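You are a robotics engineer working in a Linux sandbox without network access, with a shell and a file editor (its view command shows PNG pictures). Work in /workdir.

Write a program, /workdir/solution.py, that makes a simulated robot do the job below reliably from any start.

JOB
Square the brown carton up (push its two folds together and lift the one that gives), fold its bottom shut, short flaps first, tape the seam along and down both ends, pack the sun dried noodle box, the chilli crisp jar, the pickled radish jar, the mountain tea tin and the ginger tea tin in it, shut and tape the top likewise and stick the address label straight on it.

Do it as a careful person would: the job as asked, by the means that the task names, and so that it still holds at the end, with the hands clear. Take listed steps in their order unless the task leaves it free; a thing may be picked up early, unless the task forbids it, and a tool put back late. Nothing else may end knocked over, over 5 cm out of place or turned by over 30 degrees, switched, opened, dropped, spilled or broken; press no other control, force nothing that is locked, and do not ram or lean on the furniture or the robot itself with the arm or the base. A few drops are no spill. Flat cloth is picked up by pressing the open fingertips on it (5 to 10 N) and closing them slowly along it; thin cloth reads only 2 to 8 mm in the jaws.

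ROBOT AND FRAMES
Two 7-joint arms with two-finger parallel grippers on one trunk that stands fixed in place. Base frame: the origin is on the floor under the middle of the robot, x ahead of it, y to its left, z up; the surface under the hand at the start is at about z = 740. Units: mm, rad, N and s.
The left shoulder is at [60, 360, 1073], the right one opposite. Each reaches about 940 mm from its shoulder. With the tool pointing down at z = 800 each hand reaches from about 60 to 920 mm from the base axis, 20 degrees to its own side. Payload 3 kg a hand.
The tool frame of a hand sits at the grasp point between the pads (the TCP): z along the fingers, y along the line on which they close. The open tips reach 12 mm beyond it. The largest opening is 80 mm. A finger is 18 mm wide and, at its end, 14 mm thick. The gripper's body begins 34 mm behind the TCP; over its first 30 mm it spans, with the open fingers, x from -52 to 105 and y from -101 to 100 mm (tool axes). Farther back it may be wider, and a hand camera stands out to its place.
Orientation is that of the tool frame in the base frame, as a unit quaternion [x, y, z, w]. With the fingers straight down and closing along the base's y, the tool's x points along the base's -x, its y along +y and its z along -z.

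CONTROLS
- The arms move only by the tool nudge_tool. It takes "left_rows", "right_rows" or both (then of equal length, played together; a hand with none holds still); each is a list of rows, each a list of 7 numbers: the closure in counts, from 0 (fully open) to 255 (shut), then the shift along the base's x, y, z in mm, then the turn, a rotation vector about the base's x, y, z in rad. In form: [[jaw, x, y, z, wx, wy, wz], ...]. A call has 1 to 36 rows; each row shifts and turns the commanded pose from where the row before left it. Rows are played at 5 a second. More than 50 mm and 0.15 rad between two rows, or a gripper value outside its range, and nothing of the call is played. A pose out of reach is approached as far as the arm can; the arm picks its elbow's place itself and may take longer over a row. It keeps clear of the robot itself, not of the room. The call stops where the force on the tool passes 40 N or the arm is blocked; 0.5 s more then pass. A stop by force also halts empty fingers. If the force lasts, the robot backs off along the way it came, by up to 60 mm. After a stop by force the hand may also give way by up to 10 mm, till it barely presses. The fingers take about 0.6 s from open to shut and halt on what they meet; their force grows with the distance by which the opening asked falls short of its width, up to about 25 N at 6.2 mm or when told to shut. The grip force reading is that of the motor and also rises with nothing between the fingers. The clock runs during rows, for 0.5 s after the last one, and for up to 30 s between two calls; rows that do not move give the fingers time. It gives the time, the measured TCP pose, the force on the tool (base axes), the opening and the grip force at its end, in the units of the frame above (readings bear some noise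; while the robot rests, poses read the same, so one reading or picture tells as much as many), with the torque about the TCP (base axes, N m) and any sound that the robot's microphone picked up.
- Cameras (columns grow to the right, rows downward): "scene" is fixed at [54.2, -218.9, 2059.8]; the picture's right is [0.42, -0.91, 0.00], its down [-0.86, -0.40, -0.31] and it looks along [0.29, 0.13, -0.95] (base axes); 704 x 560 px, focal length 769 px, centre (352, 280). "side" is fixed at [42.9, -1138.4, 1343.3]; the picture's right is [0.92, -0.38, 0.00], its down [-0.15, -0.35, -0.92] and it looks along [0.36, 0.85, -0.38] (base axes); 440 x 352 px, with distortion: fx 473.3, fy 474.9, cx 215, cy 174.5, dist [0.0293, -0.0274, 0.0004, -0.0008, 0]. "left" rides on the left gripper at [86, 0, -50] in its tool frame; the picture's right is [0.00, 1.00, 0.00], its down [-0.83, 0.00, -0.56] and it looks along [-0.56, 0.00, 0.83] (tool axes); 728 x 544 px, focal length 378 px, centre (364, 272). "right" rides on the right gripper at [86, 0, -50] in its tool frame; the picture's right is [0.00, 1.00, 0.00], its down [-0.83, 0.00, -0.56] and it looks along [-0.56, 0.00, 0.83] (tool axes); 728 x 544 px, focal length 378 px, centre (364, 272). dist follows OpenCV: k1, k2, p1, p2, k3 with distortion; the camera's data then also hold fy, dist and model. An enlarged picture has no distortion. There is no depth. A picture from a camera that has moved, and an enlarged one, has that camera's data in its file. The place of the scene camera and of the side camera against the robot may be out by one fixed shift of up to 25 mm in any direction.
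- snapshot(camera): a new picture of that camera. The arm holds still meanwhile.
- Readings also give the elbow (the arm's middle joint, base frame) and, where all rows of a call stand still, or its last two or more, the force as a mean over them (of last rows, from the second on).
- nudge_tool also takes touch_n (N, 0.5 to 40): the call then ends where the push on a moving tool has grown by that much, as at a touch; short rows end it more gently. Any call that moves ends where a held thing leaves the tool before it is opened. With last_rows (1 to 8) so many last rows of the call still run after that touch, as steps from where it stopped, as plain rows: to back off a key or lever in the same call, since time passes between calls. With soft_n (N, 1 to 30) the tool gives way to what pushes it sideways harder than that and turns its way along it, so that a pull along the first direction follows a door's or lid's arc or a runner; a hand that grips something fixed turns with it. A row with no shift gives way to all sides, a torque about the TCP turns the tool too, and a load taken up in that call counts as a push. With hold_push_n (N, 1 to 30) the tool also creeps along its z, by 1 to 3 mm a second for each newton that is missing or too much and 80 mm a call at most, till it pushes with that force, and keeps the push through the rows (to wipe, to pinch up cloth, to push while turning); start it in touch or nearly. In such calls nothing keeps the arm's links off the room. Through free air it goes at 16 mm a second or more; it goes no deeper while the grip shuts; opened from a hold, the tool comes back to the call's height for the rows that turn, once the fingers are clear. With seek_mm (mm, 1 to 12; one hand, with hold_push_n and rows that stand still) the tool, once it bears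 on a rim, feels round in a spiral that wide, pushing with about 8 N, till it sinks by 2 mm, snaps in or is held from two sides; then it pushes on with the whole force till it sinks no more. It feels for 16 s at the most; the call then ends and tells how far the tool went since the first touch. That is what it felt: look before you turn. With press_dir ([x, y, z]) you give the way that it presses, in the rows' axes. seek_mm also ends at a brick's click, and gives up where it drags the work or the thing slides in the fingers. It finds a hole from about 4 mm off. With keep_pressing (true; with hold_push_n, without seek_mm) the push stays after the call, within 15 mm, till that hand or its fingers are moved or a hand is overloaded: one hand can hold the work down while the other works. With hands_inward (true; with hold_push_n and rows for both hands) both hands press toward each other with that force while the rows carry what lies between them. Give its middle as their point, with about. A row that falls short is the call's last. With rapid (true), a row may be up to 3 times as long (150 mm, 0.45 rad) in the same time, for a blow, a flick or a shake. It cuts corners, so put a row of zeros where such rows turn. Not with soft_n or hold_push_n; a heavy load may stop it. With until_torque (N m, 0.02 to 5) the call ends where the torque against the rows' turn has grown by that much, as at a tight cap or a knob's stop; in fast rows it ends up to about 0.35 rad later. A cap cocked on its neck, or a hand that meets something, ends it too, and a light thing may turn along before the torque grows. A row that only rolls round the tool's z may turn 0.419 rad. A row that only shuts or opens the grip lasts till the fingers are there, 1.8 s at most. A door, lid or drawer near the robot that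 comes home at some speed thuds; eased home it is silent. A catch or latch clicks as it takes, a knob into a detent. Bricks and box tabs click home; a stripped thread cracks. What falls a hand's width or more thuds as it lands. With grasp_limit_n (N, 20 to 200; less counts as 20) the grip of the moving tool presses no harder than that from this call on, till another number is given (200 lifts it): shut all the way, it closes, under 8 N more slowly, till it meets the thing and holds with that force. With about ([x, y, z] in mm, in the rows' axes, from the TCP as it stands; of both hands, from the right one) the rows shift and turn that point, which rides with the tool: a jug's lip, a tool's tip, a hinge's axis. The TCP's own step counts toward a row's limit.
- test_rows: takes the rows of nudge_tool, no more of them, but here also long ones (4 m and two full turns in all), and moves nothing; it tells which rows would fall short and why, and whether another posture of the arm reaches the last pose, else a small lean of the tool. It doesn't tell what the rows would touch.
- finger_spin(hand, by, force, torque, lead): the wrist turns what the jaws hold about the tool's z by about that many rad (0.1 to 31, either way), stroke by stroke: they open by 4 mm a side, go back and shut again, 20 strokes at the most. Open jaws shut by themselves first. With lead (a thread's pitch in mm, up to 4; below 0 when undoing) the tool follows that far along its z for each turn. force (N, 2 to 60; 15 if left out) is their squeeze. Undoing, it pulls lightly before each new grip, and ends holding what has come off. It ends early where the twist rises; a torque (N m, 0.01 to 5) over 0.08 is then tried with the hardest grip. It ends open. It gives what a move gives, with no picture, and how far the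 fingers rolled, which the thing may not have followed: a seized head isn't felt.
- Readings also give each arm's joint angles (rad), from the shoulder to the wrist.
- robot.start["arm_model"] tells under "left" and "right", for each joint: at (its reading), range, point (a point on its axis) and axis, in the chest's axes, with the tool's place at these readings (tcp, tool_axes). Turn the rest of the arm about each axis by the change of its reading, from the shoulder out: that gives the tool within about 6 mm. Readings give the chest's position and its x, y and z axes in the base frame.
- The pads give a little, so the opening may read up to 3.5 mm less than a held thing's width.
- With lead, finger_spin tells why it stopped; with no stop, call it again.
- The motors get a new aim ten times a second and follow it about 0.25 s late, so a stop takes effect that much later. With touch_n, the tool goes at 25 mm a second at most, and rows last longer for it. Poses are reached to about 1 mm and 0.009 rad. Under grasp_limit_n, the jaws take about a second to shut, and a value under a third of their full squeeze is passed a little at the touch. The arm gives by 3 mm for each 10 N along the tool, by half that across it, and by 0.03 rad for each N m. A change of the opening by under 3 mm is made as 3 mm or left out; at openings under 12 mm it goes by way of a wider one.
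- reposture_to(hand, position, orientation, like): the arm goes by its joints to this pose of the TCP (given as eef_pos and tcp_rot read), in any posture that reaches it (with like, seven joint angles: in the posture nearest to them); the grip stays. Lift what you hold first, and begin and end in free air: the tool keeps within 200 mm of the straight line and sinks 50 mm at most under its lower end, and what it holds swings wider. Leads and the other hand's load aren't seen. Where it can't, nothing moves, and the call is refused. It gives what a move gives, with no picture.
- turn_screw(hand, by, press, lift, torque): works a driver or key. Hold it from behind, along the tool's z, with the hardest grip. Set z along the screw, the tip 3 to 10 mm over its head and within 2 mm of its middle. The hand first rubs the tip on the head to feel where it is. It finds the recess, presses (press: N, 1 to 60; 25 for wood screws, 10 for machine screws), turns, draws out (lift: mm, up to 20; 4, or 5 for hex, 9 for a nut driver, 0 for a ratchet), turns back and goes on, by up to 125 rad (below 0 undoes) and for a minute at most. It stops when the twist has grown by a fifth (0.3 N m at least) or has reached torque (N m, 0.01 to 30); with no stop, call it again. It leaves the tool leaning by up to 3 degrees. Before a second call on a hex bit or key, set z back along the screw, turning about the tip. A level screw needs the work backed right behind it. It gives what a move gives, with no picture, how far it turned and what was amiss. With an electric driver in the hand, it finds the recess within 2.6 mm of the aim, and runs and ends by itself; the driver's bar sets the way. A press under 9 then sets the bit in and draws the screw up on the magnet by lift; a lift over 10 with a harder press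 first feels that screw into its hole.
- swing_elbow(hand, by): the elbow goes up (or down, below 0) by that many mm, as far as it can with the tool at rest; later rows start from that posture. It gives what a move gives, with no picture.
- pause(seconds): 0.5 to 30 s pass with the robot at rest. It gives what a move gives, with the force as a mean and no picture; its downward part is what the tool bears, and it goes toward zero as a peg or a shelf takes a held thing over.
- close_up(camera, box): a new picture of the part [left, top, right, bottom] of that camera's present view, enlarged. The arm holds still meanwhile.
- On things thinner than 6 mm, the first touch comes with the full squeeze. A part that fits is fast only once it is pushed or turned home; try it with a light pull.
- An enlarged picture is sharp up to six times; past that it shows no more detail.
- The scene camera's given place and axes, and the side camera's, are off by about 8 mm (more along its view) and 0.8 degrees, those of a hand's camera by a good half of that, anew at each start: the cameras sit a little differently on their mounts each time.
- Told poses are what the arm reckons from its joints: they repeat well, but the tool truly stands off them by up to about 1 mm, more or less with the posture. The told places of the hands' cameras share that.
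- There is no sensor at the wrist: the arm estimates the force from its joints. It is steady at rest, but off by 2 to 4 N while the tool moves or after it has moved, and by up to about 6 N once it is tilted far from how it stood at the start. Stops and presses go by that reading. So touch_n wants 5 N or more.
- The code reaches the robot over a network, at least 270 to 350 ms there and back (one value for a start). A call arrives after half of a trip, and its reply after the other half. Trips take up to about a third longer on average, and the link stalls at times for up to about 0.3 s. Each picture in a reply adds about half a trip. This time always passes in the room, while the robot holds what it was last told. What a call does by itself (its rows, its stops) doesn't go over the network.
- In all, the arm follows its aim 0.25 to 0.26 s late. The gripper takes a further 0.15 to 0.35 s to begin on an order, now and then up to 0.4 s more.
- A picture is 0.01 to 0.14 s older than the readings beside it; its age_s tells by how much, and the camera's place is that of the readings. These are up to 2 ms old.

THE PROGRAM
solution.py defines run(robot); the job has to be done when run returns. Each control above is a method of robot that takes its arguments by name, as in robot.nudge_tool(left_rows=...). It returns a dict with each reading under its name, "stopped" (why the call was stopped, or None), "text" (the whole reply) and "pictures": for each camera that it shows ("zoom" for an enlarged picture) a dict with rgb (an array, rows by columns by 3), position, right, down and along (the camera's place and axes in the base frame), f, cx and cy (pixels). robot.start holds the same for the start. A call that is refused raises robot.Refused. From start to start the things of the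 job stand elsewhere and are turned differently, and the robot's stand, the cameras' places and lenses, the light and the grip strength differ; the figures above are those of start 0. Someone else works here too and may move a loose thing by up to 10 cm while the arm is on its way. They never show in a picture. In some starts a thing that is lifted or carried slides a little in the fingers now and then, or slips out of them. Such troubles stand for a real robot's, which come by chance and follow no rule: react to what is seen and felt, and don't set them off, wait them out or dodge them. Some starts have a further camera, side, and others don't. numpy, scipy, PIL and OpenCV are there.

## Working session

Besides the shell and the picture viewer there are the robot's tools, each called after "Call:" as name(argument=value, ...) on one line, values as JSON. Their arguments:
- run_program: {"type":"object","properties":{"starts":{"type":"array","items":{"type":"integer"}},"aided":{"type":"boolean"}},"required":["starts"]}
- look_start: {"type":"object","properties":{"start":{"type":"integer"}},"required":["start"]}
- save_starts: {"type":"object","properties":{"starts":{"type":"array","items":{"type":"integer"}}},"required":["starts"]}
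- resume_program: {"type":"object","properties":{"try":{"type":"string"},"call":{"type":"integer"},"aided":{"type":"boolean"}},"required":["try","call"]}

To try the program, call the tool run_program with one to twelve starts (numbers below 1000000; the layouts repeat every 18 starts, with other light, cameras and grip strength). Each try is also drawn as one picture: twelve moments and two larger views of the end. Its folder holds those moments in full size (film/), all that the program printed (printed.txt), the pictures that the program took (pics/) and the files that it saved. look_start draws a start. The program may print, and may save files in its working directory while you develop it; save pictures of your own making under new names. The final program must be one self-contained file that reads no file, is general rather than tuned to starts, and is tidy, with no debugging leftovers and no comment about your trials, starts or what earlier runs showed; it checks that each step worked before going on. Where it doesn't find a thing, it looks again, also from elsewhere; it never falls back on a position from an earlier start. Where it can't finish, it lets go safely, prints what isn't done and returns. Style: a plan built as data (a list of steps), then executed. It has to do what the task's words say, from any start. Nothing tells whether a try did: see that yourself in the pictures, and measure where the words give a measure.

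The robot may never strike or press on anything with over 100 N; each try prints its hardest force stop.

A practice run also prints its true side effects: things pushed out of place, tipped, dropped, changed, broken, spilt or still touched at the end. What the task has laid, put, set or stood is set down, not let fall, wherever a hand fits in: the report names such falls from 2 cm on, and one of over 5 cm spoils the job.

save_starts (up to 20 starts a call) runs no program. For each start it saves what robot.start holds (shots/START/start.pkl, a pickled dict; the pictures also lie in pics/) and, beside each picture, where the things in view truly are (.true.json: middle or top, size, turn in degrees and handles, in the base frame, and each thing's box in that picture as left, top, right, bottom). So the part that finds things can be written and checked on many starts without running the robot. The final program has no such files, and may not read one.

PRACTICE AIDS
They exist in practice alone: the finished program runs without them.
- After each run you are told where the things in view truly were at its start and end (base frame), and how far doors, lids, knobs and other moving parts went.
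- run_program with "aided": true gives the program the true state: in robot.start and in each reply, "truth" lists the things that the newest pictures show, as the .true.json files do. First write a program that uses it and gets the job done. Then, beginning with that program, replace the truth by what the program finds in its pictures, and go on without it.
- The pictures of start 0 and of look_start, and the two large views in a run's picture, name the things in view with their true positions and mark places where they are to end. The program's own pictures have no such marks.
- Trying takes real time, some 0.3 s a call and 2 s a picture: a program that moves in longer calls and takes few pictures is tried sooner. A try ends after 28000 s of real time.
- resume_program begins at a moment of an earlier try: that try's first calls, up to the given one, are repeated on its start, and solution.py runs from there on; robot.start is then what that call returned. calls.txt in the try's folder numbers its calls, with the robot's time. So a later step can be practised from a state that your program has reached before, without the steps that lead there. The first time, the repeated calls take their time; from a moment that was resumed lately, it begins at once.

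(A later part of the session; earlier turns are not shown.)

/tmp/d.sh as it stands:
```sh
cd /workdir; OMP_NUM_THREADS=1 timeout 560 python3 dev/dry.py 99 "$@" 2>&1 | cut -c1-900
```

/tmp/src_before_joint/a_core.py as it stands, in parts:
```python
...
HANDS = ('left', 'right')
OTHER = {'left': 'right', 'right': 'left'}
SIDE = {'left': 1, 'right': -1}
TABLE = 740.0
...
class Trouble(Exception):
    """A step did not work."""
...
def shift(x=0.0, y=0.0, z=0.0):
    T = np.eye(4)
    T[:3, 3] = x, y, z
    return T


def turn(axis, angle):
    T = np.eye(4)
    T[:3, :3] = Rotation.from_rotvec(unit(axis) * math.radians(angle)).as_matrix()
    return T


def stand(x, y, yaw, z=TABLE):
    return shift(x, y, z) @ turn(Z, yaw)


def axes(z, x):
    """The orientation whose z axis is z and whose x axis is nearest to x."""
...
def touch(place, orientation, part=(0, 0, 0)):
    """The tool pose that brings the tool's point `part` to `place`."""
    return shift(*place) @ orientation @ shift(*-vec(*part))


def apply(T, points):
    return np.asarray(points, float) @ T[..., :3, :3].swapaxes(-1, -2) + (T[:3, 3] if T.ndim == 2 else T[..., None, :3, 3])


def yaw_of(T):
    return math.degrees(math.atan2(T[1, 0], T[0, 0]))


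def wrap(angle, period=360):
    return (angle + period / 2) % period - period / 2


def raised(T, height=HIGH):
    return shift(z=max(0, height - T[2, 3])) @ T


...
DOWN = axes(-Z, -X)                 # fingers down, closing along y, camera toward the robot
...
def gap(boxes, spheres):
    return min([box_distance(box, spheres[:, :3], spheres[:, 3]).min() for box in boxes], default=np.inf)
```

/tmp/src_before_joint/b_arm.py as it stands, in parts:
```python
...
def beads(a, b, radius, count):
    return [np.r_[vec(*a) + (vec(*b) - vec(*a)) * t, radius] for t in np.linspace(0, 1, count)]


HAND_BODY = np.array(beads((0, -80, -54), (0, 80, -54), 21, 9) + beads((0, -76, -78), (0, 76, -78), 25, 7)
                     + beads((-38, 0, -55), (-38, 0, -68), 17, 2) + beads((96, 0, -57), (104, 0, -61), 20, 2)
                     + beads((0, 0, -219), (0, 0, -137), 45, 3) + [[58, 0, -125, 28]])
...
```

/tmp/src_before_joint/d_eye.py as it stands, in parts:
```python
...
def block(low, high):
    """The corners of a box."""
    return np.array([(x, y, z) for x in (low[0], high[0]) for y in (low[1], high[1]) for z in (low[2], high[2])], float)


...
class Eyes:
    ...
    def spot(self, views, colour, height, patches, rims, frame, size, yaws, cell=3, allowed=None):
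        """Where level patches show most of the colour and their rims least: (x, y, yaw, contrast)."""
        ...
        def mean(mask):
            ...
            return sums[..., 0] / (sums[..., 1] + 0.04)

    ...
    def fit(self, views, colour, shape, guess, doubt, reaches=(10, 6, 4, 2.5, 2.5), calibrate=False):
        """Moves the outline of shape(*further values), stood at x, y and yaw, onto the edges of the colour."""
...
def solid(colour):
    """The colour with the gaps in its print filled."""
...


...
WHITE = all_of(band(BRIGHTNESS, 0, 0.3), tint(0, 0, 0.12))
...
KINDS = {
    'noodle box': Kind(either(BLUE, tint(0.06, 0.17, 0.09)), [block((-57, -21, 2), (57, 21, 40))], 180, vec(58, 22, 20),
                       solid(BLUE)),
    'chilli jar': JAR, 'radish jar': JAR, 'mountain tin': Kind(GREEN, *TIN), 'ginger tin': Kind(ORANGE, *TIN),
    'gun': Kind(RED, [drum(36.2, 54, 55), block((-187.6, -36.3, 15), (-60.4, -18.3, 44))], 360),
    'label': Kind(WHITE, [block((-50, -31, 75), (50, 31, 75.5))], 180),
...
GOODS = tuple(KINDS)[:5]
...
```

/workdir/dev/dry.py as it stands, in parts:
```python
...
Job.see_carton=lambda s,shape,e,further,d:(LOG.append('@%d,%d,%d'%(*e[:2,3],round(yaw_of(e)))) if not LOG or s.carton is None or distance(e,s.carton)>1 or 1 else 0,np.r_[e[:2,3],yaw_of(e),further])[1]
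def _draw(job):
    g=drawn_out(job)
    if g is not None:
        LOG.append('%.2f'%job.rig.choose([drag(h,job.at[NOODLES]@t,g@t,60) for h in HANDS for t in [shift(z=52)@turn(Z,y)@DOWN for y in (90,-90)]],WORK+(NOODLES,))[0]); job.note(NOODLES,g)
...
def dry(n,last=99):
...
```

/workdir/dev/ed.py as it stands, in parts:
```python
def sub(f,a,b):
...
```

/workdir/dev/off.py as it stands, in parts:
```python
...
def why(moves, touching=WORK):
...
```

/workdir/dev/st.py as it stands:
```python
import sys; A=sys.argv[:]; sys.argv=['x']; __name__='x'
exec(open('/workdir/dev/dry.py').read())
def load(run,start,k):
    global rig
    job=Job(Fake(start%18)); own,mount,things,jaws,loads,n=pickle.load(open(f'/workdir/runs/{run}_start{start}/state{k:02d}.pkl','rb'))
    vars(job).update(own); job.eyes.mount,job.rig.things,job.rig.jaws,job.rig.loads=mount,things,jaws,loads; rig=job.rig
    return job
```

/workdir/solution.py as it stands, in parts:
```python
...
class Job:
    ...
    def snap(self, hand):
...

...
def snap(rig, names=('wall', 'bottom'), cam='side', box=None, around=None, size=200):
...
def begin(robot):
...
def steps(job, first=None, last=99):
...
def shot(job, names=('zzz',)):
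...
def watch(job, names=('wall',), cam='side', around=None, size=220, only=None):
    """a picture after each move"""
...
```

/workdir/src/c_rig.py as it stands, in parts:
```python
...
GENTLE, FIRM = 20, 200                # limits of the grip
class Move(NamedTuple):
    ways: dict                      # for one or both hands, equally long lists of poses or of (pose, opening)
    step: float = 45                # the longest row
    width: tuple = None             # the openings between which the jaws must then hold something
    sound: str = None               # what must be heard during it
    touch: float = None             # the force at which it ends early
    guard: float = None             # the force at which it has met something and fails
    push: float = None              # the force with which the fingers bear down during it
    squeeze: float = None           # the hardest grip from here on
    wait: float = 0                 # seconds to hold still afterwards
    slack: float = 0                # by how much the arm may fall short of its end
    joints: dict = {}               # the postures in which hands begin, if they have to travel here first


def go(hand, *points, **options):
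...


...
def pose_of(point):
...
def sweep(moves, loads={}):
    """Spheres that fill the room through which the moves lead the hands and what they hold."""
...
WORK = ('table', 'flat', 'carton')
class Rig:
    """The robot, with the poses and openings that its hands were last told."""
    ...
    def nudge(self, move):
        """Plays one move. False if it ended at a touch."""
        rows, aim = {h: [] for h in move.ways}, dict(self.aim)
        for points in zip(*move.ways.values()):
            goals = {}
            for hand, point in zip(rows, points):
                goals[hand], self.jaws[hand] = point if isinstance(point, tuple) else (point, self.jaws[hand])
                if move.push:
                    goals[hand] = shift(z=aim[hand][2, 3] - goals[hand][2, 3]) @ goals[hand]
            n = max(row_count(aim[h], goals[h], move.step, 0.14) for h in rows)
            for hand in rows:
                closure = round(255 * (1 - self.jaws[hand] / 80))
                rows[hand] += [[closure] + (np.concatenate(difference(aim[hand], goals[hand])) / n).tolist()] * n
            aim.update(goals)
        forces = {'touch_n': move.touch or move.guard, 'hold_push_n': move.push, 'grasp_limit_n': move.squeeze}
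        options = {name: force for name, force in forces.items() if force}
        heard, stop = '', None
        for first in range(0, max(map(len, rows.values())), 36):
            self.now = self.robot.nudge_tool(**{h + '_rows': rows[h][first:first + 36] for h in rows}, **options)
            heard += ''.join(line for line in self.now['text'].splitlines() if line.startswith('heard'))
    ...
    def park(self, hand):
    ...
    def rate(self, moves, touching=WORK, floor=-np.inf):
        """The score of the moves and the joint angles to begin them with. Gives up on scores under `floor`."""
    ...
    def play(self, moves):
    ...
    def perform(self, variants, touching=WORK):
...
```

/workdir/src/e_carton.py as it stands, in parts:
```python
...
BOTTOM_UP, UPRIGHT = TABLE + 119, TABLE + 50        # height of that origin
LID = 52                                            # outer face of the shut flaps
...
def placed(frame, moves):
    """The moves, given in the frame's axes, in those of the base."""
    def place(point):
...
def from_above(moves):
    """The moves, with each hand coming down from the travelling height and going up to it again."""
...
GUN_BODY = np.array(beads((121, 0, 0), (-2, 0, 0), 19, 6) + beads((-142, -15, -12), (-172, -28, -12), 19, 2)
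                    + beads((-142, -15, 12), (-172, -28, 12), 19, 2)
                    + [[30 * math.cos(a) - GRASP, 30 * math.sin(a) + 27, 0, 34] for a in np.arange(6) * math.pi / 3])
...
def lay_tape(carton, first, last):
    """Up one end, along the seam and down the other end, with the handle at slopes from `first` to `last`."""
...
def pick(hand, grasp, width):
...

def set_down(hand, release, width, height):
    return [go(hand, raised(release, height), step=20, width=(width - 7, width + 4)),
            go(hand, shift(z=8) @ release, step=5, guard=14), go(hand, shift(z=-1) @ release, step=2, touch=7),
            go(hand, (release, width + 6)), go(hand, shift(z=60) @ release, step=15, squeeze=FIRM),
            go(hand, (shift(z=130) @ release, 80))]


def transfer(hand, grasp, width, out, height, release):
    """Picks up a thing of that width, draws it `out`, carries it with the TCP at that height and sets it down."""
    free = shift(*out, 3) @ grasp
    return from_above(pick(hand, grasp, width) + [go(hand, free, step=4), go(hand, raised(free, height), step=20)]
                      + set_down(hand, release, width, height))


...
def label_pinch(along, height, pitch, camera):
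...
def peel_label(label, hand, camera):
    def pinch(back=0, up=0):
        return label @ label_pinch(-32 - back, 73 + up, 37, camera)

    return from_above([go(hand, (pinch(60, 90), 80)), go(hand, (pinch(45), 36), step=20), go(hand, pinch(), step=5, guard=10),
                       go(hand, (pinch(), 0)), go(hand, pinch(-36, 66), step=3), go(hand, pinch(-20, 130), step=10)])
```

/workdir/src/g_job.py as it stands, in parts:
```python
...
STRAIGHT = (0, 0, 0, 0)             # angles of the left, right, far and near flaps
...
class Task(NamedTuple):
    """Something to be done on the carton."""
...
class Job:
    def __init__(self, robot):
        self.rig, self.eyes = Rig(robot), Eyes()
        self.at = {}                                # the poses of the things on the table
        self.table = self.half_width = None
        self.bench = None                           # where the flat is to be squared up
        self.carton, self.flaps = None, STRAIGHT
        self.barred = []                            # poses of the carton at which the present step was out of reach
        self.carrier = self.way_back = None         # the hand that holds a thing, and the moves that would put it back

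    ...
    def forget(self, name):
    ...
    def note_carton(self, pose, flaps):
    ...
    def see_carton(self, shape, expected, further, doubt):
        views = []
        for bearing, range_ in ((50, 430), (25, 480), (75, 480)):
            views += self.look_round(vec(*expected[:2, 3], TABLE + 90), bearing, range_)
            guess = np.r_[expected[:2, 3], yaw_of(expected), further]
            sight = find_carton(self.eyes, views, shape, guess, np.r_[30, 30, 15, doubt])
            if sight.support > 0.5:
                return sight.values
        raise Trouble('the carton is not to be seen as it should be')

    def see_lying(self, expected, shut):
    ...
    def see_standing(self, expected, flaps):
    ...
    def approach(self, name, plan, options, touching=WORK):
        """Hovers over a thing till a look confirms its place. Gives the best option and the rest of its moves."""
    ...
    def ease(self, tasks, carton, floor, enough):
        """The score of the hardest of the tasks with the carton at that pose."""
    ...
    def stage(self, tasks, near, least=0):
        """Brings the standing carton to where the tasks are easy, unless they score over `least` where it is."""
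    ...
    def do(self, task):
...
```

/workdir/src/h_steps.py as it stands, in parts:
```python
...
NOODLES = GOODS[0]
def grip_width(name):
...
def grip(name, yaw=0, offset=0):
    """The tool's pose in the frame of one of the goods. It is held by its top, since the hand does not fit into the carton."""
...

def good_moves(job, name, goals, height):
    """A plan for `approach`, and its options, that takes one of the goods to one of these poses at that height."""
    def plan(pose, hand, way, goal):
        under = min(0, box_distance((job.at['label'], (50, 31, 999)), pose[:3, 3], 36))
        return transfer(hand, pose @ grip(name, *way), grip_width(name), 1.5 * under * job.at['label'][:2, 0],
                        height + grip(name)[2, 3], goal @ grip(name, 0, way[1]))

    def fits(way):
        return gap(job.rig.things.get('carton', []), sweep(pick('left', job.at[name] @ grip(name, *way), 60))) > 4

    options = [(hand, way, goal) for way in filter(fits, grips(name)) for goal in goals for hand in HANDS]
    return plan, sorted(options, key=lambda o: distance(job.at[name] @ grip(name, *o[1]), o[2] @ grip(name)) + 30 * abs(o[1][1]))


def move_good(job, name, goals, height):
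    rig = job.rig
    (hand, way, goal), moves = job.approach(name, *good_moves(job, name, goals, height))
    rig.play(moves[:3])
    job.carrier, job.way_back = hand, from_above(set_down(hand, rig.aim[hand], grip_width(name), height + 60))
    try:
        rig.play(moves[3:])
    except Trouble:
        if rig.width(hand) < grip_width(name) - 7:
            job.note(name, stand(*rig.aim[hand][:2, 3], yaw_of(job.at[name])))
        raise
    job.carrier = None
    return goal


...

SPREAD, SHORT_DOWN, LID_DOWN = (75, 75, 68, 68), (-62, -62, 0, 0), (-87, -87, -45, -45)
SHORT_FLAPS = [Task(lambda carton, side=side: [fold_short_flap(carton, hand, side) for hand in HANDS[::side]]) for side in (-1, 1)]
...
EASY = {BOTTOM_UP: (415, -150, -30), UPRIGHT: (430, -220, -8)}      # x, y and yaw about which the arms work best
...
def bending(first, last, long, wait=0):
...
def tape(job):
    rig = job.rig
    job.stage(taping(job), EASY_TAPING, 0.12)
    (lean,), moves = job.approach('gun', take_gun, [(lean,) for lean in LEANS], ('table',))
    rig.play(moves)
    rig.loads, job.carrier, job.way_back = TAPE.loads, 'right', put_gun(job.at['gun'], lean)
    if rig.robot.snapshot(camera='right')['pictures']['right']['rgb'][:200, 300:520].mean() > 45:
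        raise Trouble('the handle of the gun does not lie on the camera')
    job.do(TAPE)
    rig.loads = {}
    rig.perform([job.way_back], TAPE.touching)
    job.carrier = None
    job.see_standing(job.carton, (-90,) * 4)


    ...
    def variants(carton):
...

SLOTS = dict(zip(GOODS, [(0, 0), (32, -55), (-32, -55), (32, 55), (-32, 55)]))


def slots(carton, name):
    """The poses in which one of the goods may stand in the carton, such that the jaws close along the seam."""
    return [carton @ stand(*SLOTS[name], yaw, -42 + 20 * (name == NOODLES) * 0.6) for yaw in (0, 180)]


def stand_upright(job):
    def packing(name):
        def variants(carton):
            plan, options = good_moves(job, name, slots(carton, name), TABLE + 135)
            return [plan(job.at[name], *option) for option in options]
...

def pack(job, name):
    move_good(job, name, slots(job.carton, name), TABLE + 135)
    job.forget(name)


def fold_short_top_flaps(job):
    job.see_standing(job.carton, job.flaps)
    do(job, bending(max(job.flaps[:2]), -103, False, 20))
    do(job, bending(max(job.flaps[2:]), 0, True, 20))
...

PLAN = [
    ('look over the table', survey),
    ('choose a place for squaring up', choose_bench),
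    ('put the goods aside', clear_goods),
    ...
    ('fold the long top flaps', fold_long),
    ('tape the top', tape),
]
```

View /workdir/pics/m.png

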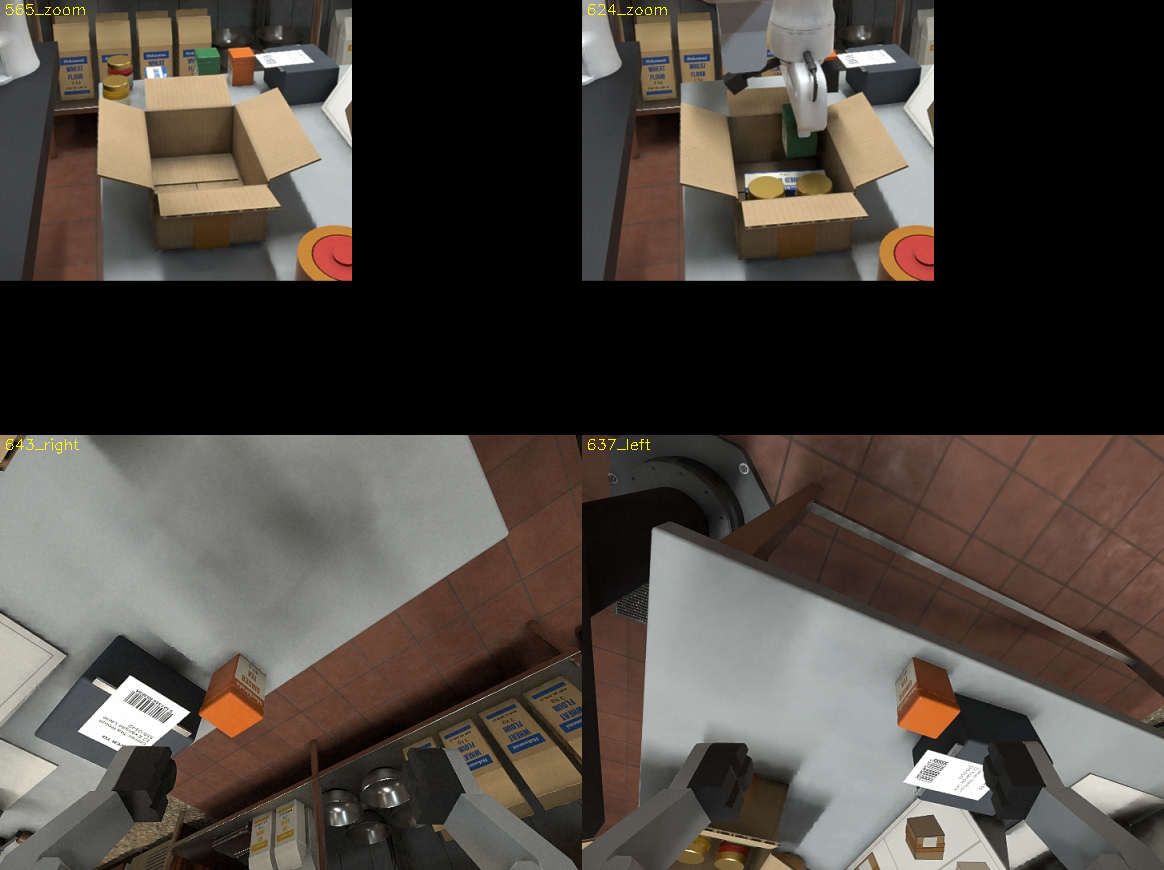

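View /workdir/pics/lay.png

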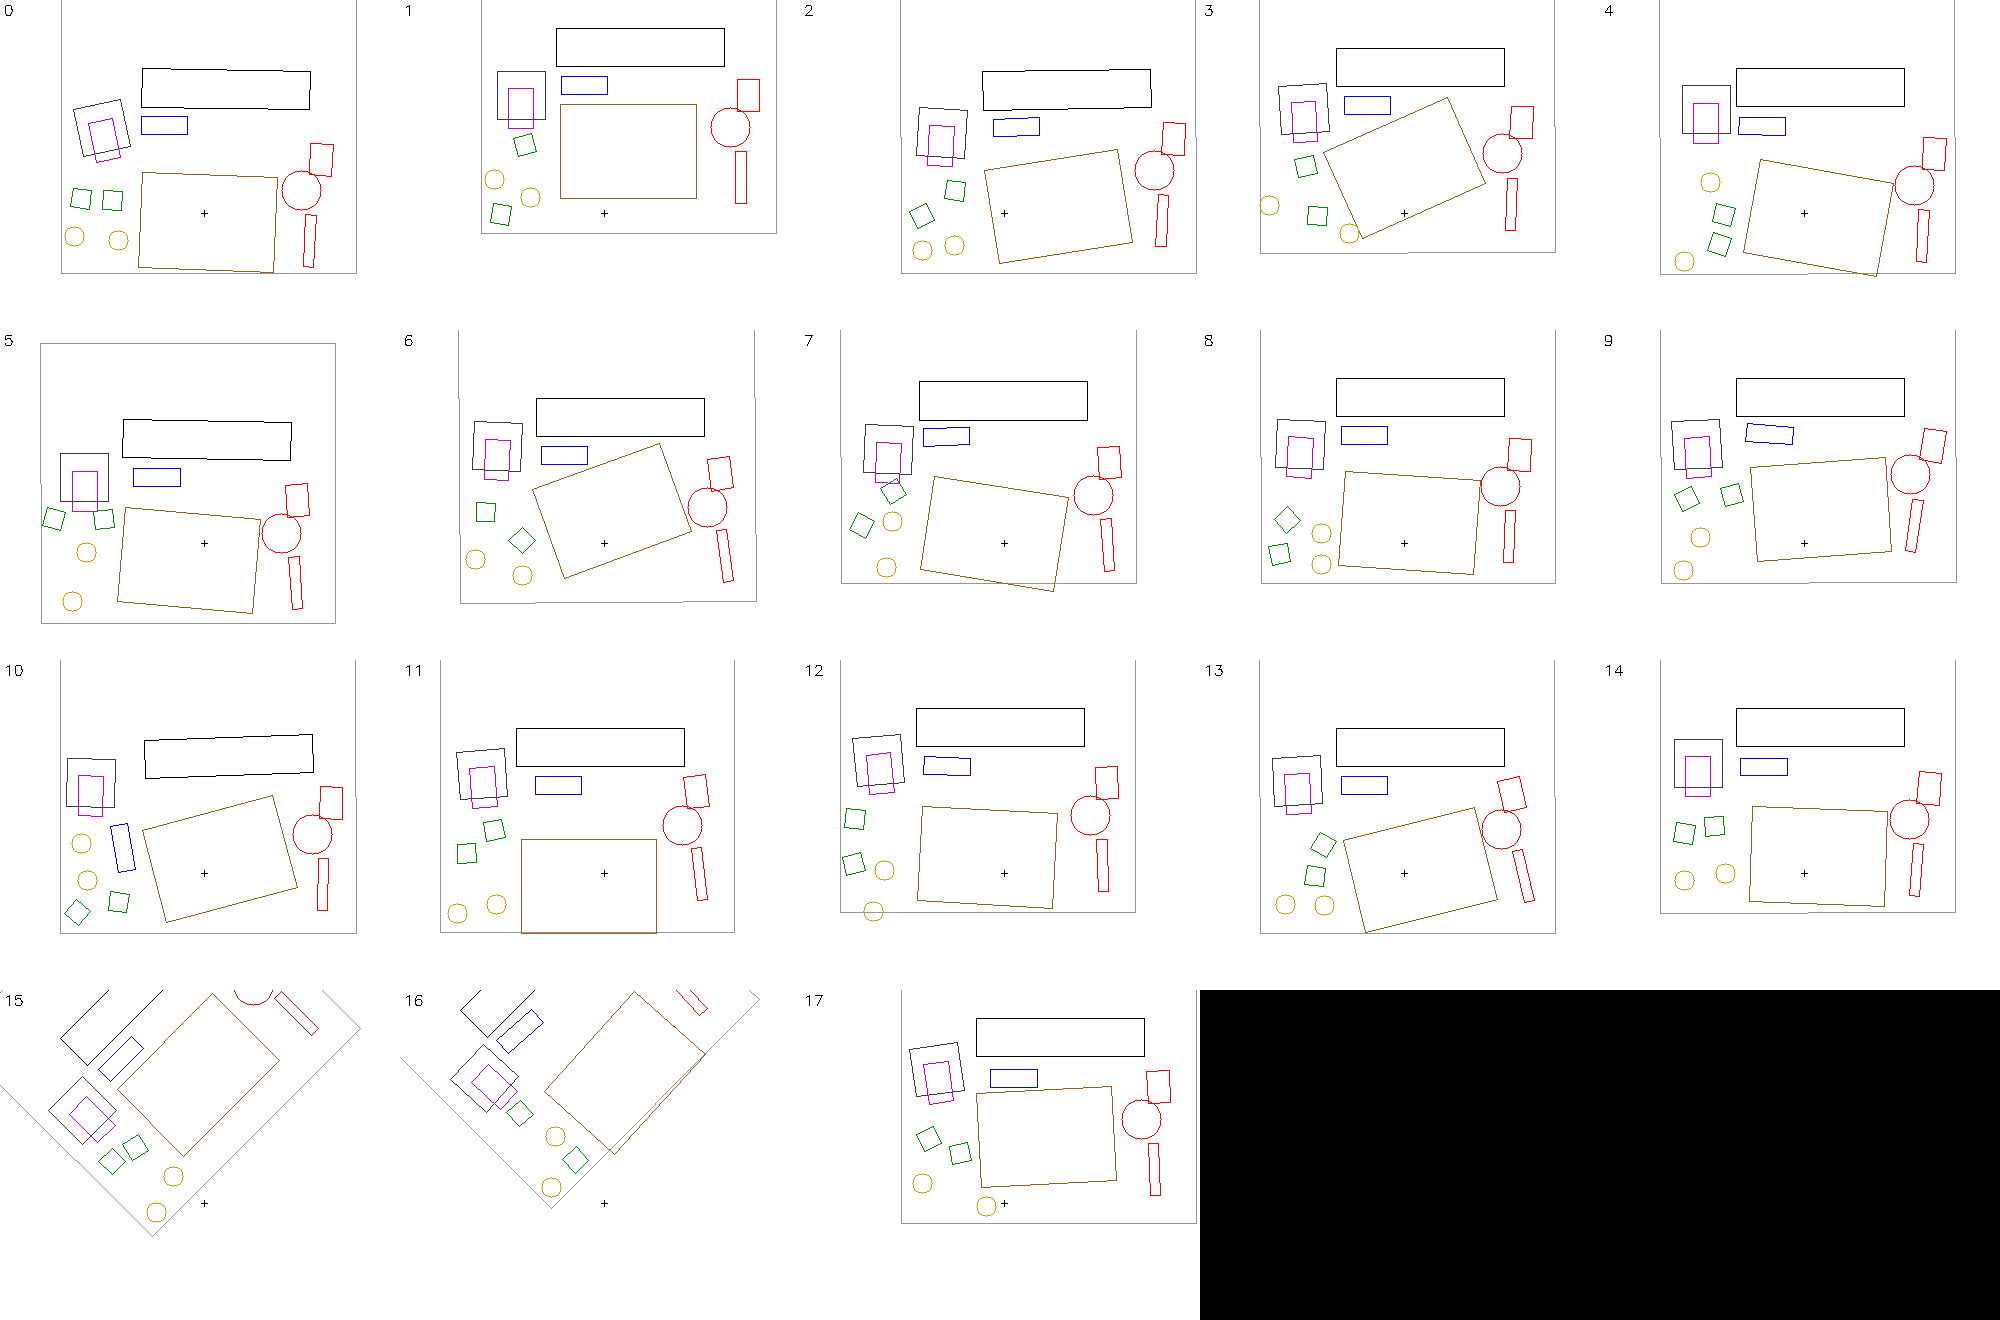

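```bash
cd /workdir; cp -r src /tmp/src_103; cat dev/ed.py; cat > /tmp/e.py <<'E'
exec(open('/workdir/dev/ed.py').read())
sub('c_rig.py', """    wait: float = 0                 # seconds""", """    stay: bool = False              # only the jaws move, wherever the move before has left the hand
    wait: float = 0                 # seconds""")
sub('c_rig.py', """                if move.push:
                    goals[hand] = shift(z=aim[hand][2, 3] - goals[hand][2, 3]) @ goals[hand]
""", """                if move.push:
                    goals[hand] = shift(z=aim[hand][2, 3] - goals[hand][2, 3]) @ goals[hand]
                if move.stay:
                    goals[hand] = aim[hand]
""")
sub('e_carton.py', '''def set_down(hand, release, width, height):
    return [go(hand, raised(release, height), step=20, width=(width - 7, width + 4)),
            go(hand, shift(z=8) @ release, step=5, guard=14), go(hand, shift(z=-1) @ release, step=2, touch=7),
            go(hand, (release, width + 6)), go(hand, shift(z=60) @ release, step=15, squeeze=FIRM),
            go(hand, (shift(z=130) @ release, 80))]


def transfer(hand, grasp, width, out, height, release):
    """Picks up a thing of that width, draws it `out`, carries it with the TCP at that height and sets it down."""
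    free = shift(*out, 3) @ grasp
    return from_above(pick(hand, grasp, width) + [go(hand, free, step=4), go(hand, raised(free, height), step=20)]
                      + set_down(hand, release, width, height))
''', '''def set_down(hand, release, width, height, aside=(0, 0)):
    """The thing comes down `aside` of its place at first, to pass its neighbour."""
    entry, held = shift(*aside, 32) @ release, (width - 7, width + 4)
    return [go(hand, raised(entry, height), step=20, width=held), go(hand, entry, shift(z=16) @ release, step=5, guard=14, width=held),
            go(hand, shift(z=-1) @ release, step=2, touch=8), go(hand, (release, width + 5), stay=True),
            go(hand, shift(z=60) @ release, step=10, squeeze=FIRM), go(hand, (shift(z=130) @ release, 80))]


def transfer(hand, grasp, width, out, height, release, aside):
    """Picks up a thing of that width, draws it `out`, carries it with the TCP at that height and sets it down."""
    free = shift(*out, 3) @ grasp
    return from_above(pick(hand, grasp, width) + [go(hand, free, step=4), go(hand, raised(free, height), step=20)]
                      + set_down(hand, release, width, height, aside))
''')
sub('e_carton.py', '''        return label @ label_pinch(-32 - back, 73 + up, 37, camera)

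    return from_above([go(hand, (pinch(60, 90), 80)), go(hand, (pinch(45), 36), step=20), go(hand, pinch(), step=5, guard=10),
                       go(hand, (pinch(), 0)), go(hand, pinch(-36, 66), step=3), go(hand, pinch(-20, 130), step=10)])
''', '''        return label @ label_pinch(-39 - back, 74 + up, 37, camera)

    return from_above([go(hand, (pinch(55, 90), 80)), go(hand, (pinch(40), 36), step=20), go(hand, pinch(), step=5, guard=10),
                       go(hand, (pinch(), 0)), go(hand, pinch(-36, 70), step=3), go(hand, pinch(-20, 130), step=10)])


LABEL_BODY = np.array(beads((0, 0, 45), (0, 0, 75), 32, 2))


def lay_label(place, hand, camera):
    """The free end meets the lid first and the rest bends down after it; the other hand holds it as the fingers slide off."""
    def pinch(height, back=0):
        return label_pinch(50 - math.sqrt(86 ** 2 - min(height, 66) ** 2) - back, height, 45, camera)

    def press(height):
        return touch((30 + max(0, height - 10), 0, height), turn(Y, 28) @ axes(-Z, X), (8, 0, 12))

    other = OTHER[hand]
    return from_above(placed(place, [
        go(hand, (pinch(140), 0)), go(hand, pinch(85), step=15), go(hand, *[pinch(h) for h in range(67, 15, -3)], step=4),
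        go(other, (press(75), 22)), go(other, press(10), step=15), go(other, press(-3), step=2, touch=7),
        go(hand, (pinch(17), 12)), go(hand, pinch(17, 28), step=2), go(hand, pinch(70, 70), step=15),
        go(other, press(10), press(75), step=15)]))


def smooth_label(label, hand, yaw):
    """The fingertips stroke the label from its middle to both ends, down its centre and then along its edges."""
    def on_label(along, height=0):
        return label @ stand(along, 0, yaw, height + 12) @ DOWN

    moves = [go(hand, (on_label(10, 60), 0))]
    for opening in (0, 30):
        for end in (-44, 44):
            moves += [go(hand, (on_label(10, 15), opening), step=15), go(hand, on_label(10, 1), step=4),
                      go(hand, *[on_label(10)] * 8, push=5), go(hand, on_label(end), step=4, push=5), go(hand, on_label(end, 15))]
    return from_above(moves)
''')

sub('g_job.py', """        self.carton, self.flaps = None, STRAIGHT
""", """        self.carton, self.flaps = None, STRAIGHT
        self.views = []                             # the last ones that showed the carton
""")
sub('g_job.py', """            if sight.support > 0.5:
                return sight.values
""", """            if sight.support > 0.5:
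                self.views = views
                return sight.values
""")
sub('h_steps.py', '''def good_moves(job, name, goals, height):
    """A plan for `approach`, and its options, that takes one of the goods to one of these poses at that height."""''',
'''def good_moves(job, name, goals, height, aside=(0, 0)):
    """A plan for `approach`, and its options, that takes one of the goods to one of these poses at that height."""''')
sub('h_steps.py', "height + grip(name)[2, 3], goal @ grip(name, 0, way[1]))", "height + grip(name)[2, 3], goal @ grip(name, 0, way[1]), aside)")
sub('h_steps.py', """def move_good(job, name, goals, height):
    rig = job.rig
    (hand, way, goal), moves = job.approach(name, *good_moves(job, name, goals, height))
""", """def move_good(job, name, *destination):
    rig = job.rig
    (hand, way, goal), moves = job.approach(name, *good_moves(job, name, *destination))
""")
sub('h_steps.py', "grip_width(name), height + 60))", "grip_width(name), TABLE + 150))")
sub('h_steps.py', '''SLOTS = dict(zip(GOODS, [(0, 0), (32, -55), (-32, -55), (32, 55), (-32, 55)]))


def slots(carton, name):
    """The poses in which one of the goods may stand in the carton, such that the jaws close along the seam."""
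    return [carton @ stand(*SLOTS[name], yaw, -42 + 20 * (name == NOODLES) * 0.6) for yaw in (0, 180)]
''', '''SLOTS = dict(zip(GOODS, [(0, 0, -30), (32, -49, -42), (-32, -49, -42), (32, 49, -42), (-32, 49, -42)]))


def slot(carton, name):
    """The destination of one of the goods in the carton. The jaws close along the seam."""
    goals = [carton @ shift(*SLOTS[name]) @ turn(Z, yaw) for yaw in (0, 180)]
    return goals, TABLE + 135, 5 * np.sign(SLOTS[name][1]) * carton[:2, 1]
''')
sub('h_steps.py', "good_moves(job, name, slots(carton, name), TABLE + 135)", "good_moves(job, name, *slot(carton, name))")
sub('h_steps.py', '''def pack(job, name):
    move_good(job, name, slots(job.carton, name), TABLE + 135)
    job.forget(name)


def fold_short_top_flaps(job):
    job.see_standing(job.carton, job.flaps)
''', '''def packed(job, name):
    """Whether the last look at the carton showed this one of the goods in its place."""
    kind = KINDS[name]
    chart = job.eyes.chart(job.views, kind.mark or kind.colour, 2 * kind.size[2] + 6, job.carton @ shift(*SLOTS[name][:2], -50), (15, 12), 3)[1]
    print('   packed', name, round(chart[..., 0].mean(), 2))
    return chart[..., 0].mean() > 0.3


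def pack(job, name):
    if not packed(job, name):
        move_good(job, name, *slot(job.carton, name))
        job.see_standing(job.carton, job.flaps)
        if not packed(job, name):
            raise Trouble('it is not to be seen in the carton')
    job.forget(name)


def fold_short_top_flaps(job):
''')
sub('h_steps.py', '''

PLAN = [''', '''

def laying(hand, camera):
    """The label is to lie along the seam, in the middle of one half of the lid."""
    return Task(lambda carton: [lay_label(carton @ stand(35 * half, 0, -90 * SIDE[hand], LID), hand, camera) for half in (-1, 1)],
                SHUT, WORK, {hand: LABEL_BODY})


def peel(job):
    rig = job.rig
    ways = [(hand, camera) for hand in HANDS for camera in (1, -1)]
    ways = [way for way in ways if rig.rate(peel_label(job.at['label'], *way), WORK + ('label',))[0] > 0]
    job.stage([Task(lambda carton: [moves for way in ways for moves in laying(*way).variants(carton)], SHUT)], EASY[UPRIGHT], 0.08)
    job.pinch, moves = job.approach('label', peel_label, [way for way in ways if job.ease([laying(*way)], job.carton, 0, 0.1) > 0])
    rig.play(moves)


def see_label(job):
    """Its pose on the lid."""
    job.see_standing(job.carton, SHUT)
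    sheet, lid = block((-50, -31, 102), (50, 31, 102.5)), job.carton @ stand(0, 0, -90 * SIDE[job.pinch[0]], -50)
    guess = job.eyes.spot(job.views, solid(WHITE), 102, [sheet], [sheet * 1.25], lid, (60, 60), range(-20, 21, 5))
    sight = job.eyes.fit(job.views, WHITE, lambda: [sheet], guess[:3], (20, 20, 10))
    print('   label', guess, sight, (np.linalg.inv(lid) @ sight.pose)[:2, 3], wrap(sight.values[2] - yaw_of(lid)))
    if sight.support < 0.4:
        raise Trouble('the label is not to be seen on the lid')
    return sight.pose @ shift(z=102)


def stick(job):
    task = laying(*job.pinch)
    job.rig.loads = task.loads
    job.do(task)
    job.rig.loads = {}


def smooth(job):
    label = see_label(job)
    job.rig.perform([smooth_label(label, hand, yaw) for hand in HANDS for yaw in (0, 180)])
    skew = abs(wrap(yaw_of(see_label(job)) - yaw_of(job.carton), 90))
    if skew > 6:
        print('the label is %.0f degrees askew' % skew)


def stand_clear(job):
    for hand in HANDS:
        job.rig.park(hand)


PLAN = [''')
sub('h_steps.py', """    ('tape the top', tape),
""", """    ('tape the top', tape),
    ('peel the label off', peel),
    ('stick it on the lid', stick),
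    ('smooth it down', smooth),
    ('take the hands away', stand_clear),
""")
sub('h_steps.py', "SPREAD, SHORT_DOWN, LID_DOWN = (75, 75, 68, 68), (-62, -62, 0, 0), (-87, -87, -45, -45)", "SPREAD, SHORT_DOWN, LID_DOWN, SHUT = (75, 75, 68, 68), (-62, -62, 0, 0), (-87, -87, -45, -45), (-90,) * 4")
sub('h_steps.py', "job.see_standing(job.carton, (-90,) * 4)", "job.see_standing(job.carton, SHUT)")
E
python3 /tmp/e.py; cat dev/off.py | head -70; cat > /tmp/c.py <<'E'
exec(open('/workdir/dev/st.py').read())
job=load('098',47,14); rig=job.rig
C=job.carton; print(C[:3,3],yaw_of(C),job.flaps)
S=sweep(lay_tape(C,122,22),{'right':GUN_BODY}); print('tape lowest',(S[:,2]-S[:,3]).min())
for n in job.goods: job.forget(n)
job.note_carton(C,SHUT)
for h in HANDS:
  for c in (1,-1):
    t=laying(h,c); rig.loads=t.loads
    print(h,c,'peel %.2f'%rig.rate(peel_label(job.at['label'],h,c),WORK+('label',))[0],['%.2f'%rig.rate(v)[0] for v in t.variants(C)])
rig.loads={}
m=laying('left',1).variants(C)[0]
for k in range(1,len(m)):
    S=sweep(m[k:k+1]); print(k,list(m[k].ways),'carton gap %.1f'%gap(rig.things['carton'],S), 'body %.1f'%min(gap(rig.things['carton'],np.c_[apply(pose_of(p),HAND_BODY[:,:3]),HAND_BODY[:,3]]) for w in m[k].ways.values() for p in w))
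why(m,WORK)
E
OMP_NUM_THREADS=1 python3 /tmp/c.py
```

```text
def sub(f,a,b):
    f='/workdir/src/'+f if '/' not in f else f
    s=open(f).read(); assert s.count(a)==1,(f,a,s.count(a)); open(f,'w').write(s.replace(a,b))
"""offline use of the program's parts"""
import glob, pickle, sys
exec(''.join(open(f).read() for f in sorted(glob.glob('/workdir/src/*.py'))))
class Fake:
    Refused = RuntimeError
    def __init__(s, n): s.start = pickle.load(open(f'/workdir/shots/{n}/start.pkl', 'rb'))
rig = Rig(Fake(11))
def hand_gap(Tl, Tr, load=None, wl=80):
    f = np.array(beads((0,wl/2+7,4),(0,wl/2+13,-26),10,3) + beads((0,-wl/2-7,4),(0,-wl/2-13,-26),10,3))
    a = np.vstack([HAND_BODY, f]); b = HAND_BODY if load is None else np.vstack([HAND_BODY, load])
    return (np.linalg.norm(apply(Tl, a[:, :3])[:, None] - apply(Tr, b[:, :3])[None], axis=-1) - a[:, 3, None] - b[:, 3]).min()
Rig.choose, Rig.prepare, Job.track, find_carton = _choose, _prepare, _track, _find_carton
def why(moves, touching=WORK):
    ways = filled(strokes(moves), 70, 0.3); best = {}
    for hand, stroke in ways.items():
        arm = rig.arms[hand]; paths, sc = rig.postures(hand, stroke); best[hand] = paths; q = paths[0]
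        err = np.linalg.norm(arm.forward(q)[0] - np.array(stroke)[:, :3, 3], axis=1)
        free = np.minimum(q - arm.limits[:, 0], arm.limits[:, 1] - q); k = np.unravel_index(free.argmin(), free.shape)
        c, r = rig.outline(hand, q)
        rooms = {n: (round(min(box_distance(b, c, r)[:, :LINK_BEADS].min() for b in B)), round(gap(B, sweep([m._replace(ways={hand: m.ways[hand]}) for m in moves if hand in m.ways], rig.loads)))) for n, B in rig.things.items()}
        print(hand, np.round(sc, 2).tolist(), 'err %.0f at %d/%d' % (err.max(), err.argmax(), len(q)), stroke[err.argmax()][:3, 3], 'limit j%d %.2f at %d' % (k[1] + 1, free.min(), k[0]), 'j4min %.2f j6 %.2f' % (q[:, 3].min(), np.abs(q[:, 5]).min()), {n: v for n, v in rooms.items() if v[0] < 60 or (v[1] < 40 and n not in touching)})
    if len(best) == 2:
        room = arm_room(rig.outline('left', best['left'][0]), rig.outline('right', best['right'][0])); print('arms', np.round(room, 2).tolist())
def scene11():
    rig.things['leaflet'] = (stand(774,-150,0, 873) @ shift(-48) @ turn(Y, 20), vec(5, 210, 141)); rig.things['feeder'] = (stand(660, 147, 4, 777), vec(60, 60, 38))
import json
def truth(s):
    T={}
    for f in glob.glob(f'/workdir/shots/{s}/pics/*.true.json'):
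        for t in json.load(open(f))['things']: T[t['name']]=t
    return T
def data(n):
    """collected views of layout n"""
    D = pickle.load(open(glob.glob(f'/workdir/runs/08[56]_start{18 + n}/data.pkl')[0], 'rb'))
    for v in D['log']: v['pic']['rgb'] = cv2.imdecode(np.frombuffer(v.pop('png'), np.uint8), 1)
    return D
_truth0 = truth
def truth(n):
    return {**_truth0(n), **{k: v for k, v in pickle.load(open(glob.glob(f'/workdir/runs/08[56]_start{18 + n}/data.pkl')[0], 'rb'))['truth'].items() if 'size' in v}}
def views(D, *tags):
    return [View(v['cam'], v['pic']) for v in D['log'] if v['tag'] in tags]
def true_poses(n):
    T=truth(n); P={k.split()[0]: stand(*T[k]['centre'][:2],T[k]['yaw']) for k in T if 'jar' in k or ' tin' in k or 'noodle' in k or 'address' in k}
    t=T['brown carton']; P['flat']=stand(*t['centre'][:2],t['yaw']+90)@shift(0,-70)
    t=T['red tape gun']; P['gun']=stand(*t['handles'][0][:2], t['yaw']) @ shift(125, 27.3)
    t=T['carton leaflet']; P['leaflet']=stand(*t['centre'][:2],t['yaw']+90)@shift(-96.5)
    P['noodle']=P.pop('sun'); P['radish']=P.pop('pickled'); P['label']=P.pop('address')@turn(Z,90)
    return P
def draw(eyes, view, rgb, parts, colour=(0,255,0)):
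    P=[view.project(p, eyes.mount[view.hand]) for p in parts]; w,nn=outline_points(P)
    for u,v in w@np.vstack(P): cv2.circle(rgb,(int(round(u)),int(round(v))),0,colour,-1)
[ 405.5 -163.1  790. ] -1.8779318355963706 (np.float64(77.13410978383506), np.float64(76.3522596633462), np.float64(77.03368001018234), np.float64(68.36891547578648))
tape lowest 778.696805285846
left 1 peel 0.45 ['0.05', '0.08']
left -1 peel 0.44 ['0.10', '0.31']
right 1 peel 0.59 ['0.13', '0.35']
right -1 peel 0.59 ['-0.01', '0.19']
1 ['left'] carton gap 111.5 body 111.5
2 ['left'] carton gap 56.8 body 56.8
3 ['left'] carton gap 10.4 body 11.8
4 ['right'] carton gap 237.5 body 256.8
5 ['right'] carton gap 78.8 body 119.6
6 ['right'] carton gap 13.8 body 30.7
7 ['right'] carton gap 0.8 body 22.6
8 ['left'] carton gap 7.2 body 12.4
9 ['left'] carton gap 11.4 body 32.1
10 ['left'] carton gap 64.4 body 78.5
11 ['right'] carton gap 13.8 body 30.7
12 ['left'] carton gap 224.2 body 224.2
13 ['right'] carton gap 237.5 body 256.8
left [0.05, 0.05] err 1 at 24/29 [ 373.3  -78.3 1033.5] limit j7 0.13 at 19 j4min 2.25 j6 0.04 {}
right [0.1, 0.07, 0.0, -0.02, -0.21] err 0 at 21/29 [ 368.5 -223.   892.4] limit j4 0.10 at 22 j4min 2.75 j6 0.47 {'trunk': (51, 134)}
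arms [0.71, 0.71, 0.95, 1.22, 1.22, 1.26, 1.32, 1.37, 1.41, 1.45, 1.48, 1.48, 1.37, 1.32, 1.09, 0.79, 0.39, 0.4, 0.4, 0.5, 0.31, 0.65, 1.0, 0.77, 0.62, 0.59, 0.65, 0.81, 1.03]
```

```bash
cd /workdir; cat > /tmp/e.py <<'E'
exec(open('/workdir/dev/ed.py').read())
sub('h_steps.py', """    job.pinch, moves = job.approach('label', peel_label, [way for way in ways if job.ease([laying(*way)], job.carton, 0, 0.1) > 0])
""", """    job.pinch, moves = job.approach('label', peel_label, [max(ways, key=lambda way: job.ease([laying(*way)], job.carton, 0, 0.3))])
""")
E
python3 /tmp/e.py; cat > /tmp/t.py <<'E'
def run(robot):
    job = begin(robot); rig = job.rig; spy = rig.robot
    job.see_standing(job.carton, job.flaps)
    if not steps(job, last=18): return
    snap(rig, ('jar', ' tin', 'noodle'), 'scene', around=job.carton[:3, 3], size=200)
    do(job, bending(max(job.flaps[:2]), -103, False, 20)); shot(job, ('top',))
    do(job, bending(max(job.flaps[2:]), 0, True, 20)); shot(job, ('top',))
    job.see_standing(job.carton, SHORT_DOWN)
    if not steps(job, 20, 21): return
    if not steps(job, 22, 22): return
    watch(job, ('label',), around=job.carton[:3, 3] + 70 * Z, size=150)
    if not steps(job, 23, 23): return
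    del rig.nudge
    steps(job, 24, 25); shot(job, ('label',))
E
python3 dev/mk.py 098:47:14 99 /tmp/t.py; python3 -c "import ast;ast.parse(open('/workdir/solution.py').read())"; (for l in "0 1" "3 4" "6 7" "8 9" "11 12" "13 14"; do bash /tmp/d.sh $l; done > /tmp/dry1.txt 2>&1 &)
```

```text
098_start47 call 511 t 1074.0 ['side', 'scene']
```

Call:
resume_program(try="098_start47", call=511, aided=true)

```text
start 47: the program crashed; ended at 1091 s after 10 calls; force stops 0; side effects: none; picture: runs/104_start47/film.png
truly, at the start (base frame, mm): sun dried noodle box middle [630.0, -45.0, 760.0], turned -90.0 degrees; brown carton inside top [336.0, -52.0, 813.0], turned -90.0 degrees; chilli crisp jar middle [311.0, 208.0, 772.0], turned -33.0 degrees; pickled radish jar middle [332.0, 110.0, 772.0], turned 99.0 degrees; mountain tea tin middle [460.0, 184.0, 774.0], turned -88.0 degrees; ginger tea tin middle [518.0, 116.0, 774.0], turned -79.0 degrees; address label middle [625.0, 143.0, 815.0], turned -86.0 degrees; carton leaflet middle [774.0, -150.0, 873.0], turned -90.0 degrees; label feeder middle [658.0, 145.0, 777.0], turned -86.0 degrees; red tape gun middle [500.0, -369.0, 769.0], turned 7.0 degrees; brown carton back top flap middle [462.0, -192.0, 751.0], turned to 0.0 degrees (shut 90.0, open 0.0); brown carton right top flap middle [458.0, -222.0, 744.0], turned to -0.0 degrees (shut 90.0, open 0.0); brown carton back wall middle [378.0, -192.0, 751.0], turned to 178.0 degrees (shut 90.0, open 0.0); brown carton right wall middle [378.0, -222.0, 744.0], turned to 2.0 degrees (shut 90.0, open 0.0); brown carton front top flap middle [461.0, -52.0, 742.0], turned to 0.0 degrees (shut 90.0, open 0.0); brown carton left top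 flap middle [457.0, -22.0, 748.0], turned to 0.0 degrees (shut 90.0, open 0.0)
truly, at the end (base frame, mm): brown carton middle [475.0, -164.0, 790.0], turned -91.0 degrees; sun dried noodle box middle [377.0, 164.0, 760.0], turned -91.0 degrees; brown carton inside top [403.0, -162.0, 748.0], turned -91.0 degrees; chilli crisp jar middle [306.0, 215.0, 772.0], turned -33.0 degrees; pickled radish jar middle [295.0, 122.0, 772.0], turned 98.0 degrees; mountain tea tin middle [485.0, 214.0, 774.0], turned -90.0 degrees; ginger tea tin middle [555.0, 204.0, 774.0], turned -90.0 degrees; address label middle [625.0, 143.0, 815.0], turned -86.0 degrees; brown carton right top flap middle [399.0, -296.0, 845.0], turned to -72.9 degrees (shut 90.0, open 0.0); brown carton back top flap middle [298.0, -157.0, 852.0], turned to -67.3 degrees (shut 90.0, open 0.0); brown carton right wall middle [401.0, -262.0, 790.0], turned to 91.4 degrees (shut 90.0, open 0.0); brown carton front top flap middle [508.0, -165.0, 851.0], turned to -69.0 degrees (shut 90.0, open 0.0); brown carton back wall middle [331.0, -157.0, 790.0], turned to 88.6 degrees (shut 90.0, open 0.0); brown carton left top flap middle [407.0, -25.0, 845.0], turned to -71.7 degrees (shut 90.0, open 0.0); brown carton right bottom flap middle [402.0, -227.0, 746.0], turned to 89.9 degrees (shut 90.0, open 0.0); brown carton back bottom flap middle [367.0, -158.0, 742.0], turned to 90.2 degrees (shut 90.0, open 0.0)
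truly, parts that move: brown carton back top flap turns from 90 (shut) to 0 (open) degrees: 0 at the start, -129.7 to 6.6 on the way, -67.3 at the end; brown carton right top flap turns from 90 (shut) to 0 (open) degrees: -0 at the start, -140.4 to -0 on the way, -72.9 at the end; brown carton back wall turns from 90 (shut) to 0 (open) degrees: 178 at the start, 45.3 to 178 on the way, 88.6 at the end; brown carton right wall turns from 90 (shut) to 0 (open) degrees: 2 at the start, 2 to 134.7 on the way, 91.4 at the end; brown carton front top flap turns from 90 (shut) to 0 (open) degrees: 0 at the start, -132.7 to 2.1 on the way, -69 at the end; brown carton left top flap turns from 90 (shut) to 0 (open) degrees: 0 at the start, -138.3 to 0 on the way, -71.7 at the end; brown carton back bottom flap turns from 90 (shut) to 0 (open) degrees: 0 at the start, -1.7 to 90.3 on the way, 90.2 at the end; brown carton right bottom flap turns from 90 (shut) to 0 (open) degrees: -0 at the start, -0 to 113 on the way, 89.9 at the end
521 carton [ 405.5 -163.1   -1.9] -> [ 405.5 -163.1   -1.9   77.7   76.5   77.2   68.5] s0.76 true [ 403.  -160.5  790. ] -1.0 {'back bottom': 90, 'back top': -67, 'back': 89, 'front top': -69, 'left bottom': 90, 'left top': -72, 'left': 91, 'right bottom': 90, 'right top': -73, 'right': 91}
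Traceback (most recent call last):
  File "solution.py", line 1917, in run
    if not steps(job, last=18): return
           ~~~~~^^^^^^^^^^^^^^
  File "solution.py", line 1889, in steps
    open('state%02d.pkl' % k, 'wb').write(state(job)); t0 = time.process_time()
                                          ~~~~~^^^^^
  File "solution.py", line 1876, in state
    return pickle.dumps(({k: v for k, v in vars(job).items() if k not in ('rig', 'eyes')}, job.eyes.mount, job.rig.things, job.rig.jaws, job.rig.loads, job.rig.robot.n))
           ~~~~~~~~~~~~^^^^^^^^^^^^^^^^^^^^^^^^^^^^^^^^^^^^^^^^^^^^^^^^^^^^^^^^^^^^^^^^^^^^^^^^^^^^^^^^^^^^^^^^^^^^^^^^^^^^^^^^^^^^^^^^^^^^^^^^^^^^^^^^^^^^^^^^^^^^^^^^^^
_pickle.PicklingError: Can't pickle <class '<run_path>.View'>: import of module '<run_path>' failed
```

```bash
cd /workdir; sed -i "s/if k not in ('rig', 'eyes')}, job.eyes.mount/if k not in ('rig', 'eyes', 'views', 'way_back')}, job.eyes.mount/" src/z_dev.py; python3 dev/mk.py 098:47:14 99 /tmp/t.py; cat /tmp/dry1.txt | tail -30
```

```text
098_start47 call 511 t 1074.0 ['side', 'scene']
    raise self._value
AttributeError: 'Fake' object has no attribute 'snapshot'
multiprocessing.pool.RemoteTraceback: 
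"""
Traceback (most recent call last):
  File "/workdir/dev/dry.py", line 36, in dry
    try: (_draw if step is draw_out_noodles else step)(job,*args)
         ~~~~~~~~~~~~~~~~~~~~~~~~~~~~~~~~~~~~~~~~~~~~~^^^^^^^^^^^
  File "<string>", line 1619, in tape
AttributeError: 'Fake' object has no attribute 'snapshot'
"""

The above exception was the direct cause of the following exception:

Traceback (most recent call last):
  File "/workdir/dev/dry.py", line 44, in <module>
    with Pool(2) as p: R=p.starmap(dry,[(n,last) for n in ns],1)
                         ~~~~~~~~~^^^^^^^^^^^^^^^^^^^^^^^^^^^^^^
AttributeError: 'Fake' object has no attribute 'snapshot'
```

```bash
cd /workdir; cat > /tmp/e.py <<'E'
exec(open('/workdir/dev/ed.py').read())
sub('/workdir/dev/dry.py', "def _draw(job):", """Fake.snapshot=lambda s,camera:{'pictures':{camera:{'rgb':np.zeros((544,728,3))}}}
Rig.park=lambda s,h:None
def packed(job,name,seen=set()):
    was=(id(job),name) in seen; seen.add((id(job),name)); KEEPJ.append(job); return was
KEEPJ=[]
def see_label(job): return job.carton@stand(35,0,-90,LID)
def _draw(job):""")
E
python3 /tmp/e.py; (for l in "0 1" "3 4" "6 7" "8 9" "11 12" "13 14"; do bash /tmp/d.sh $l; done > /tmp/dry1.txt 2>&1 &)
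```

```text
(no output)
```

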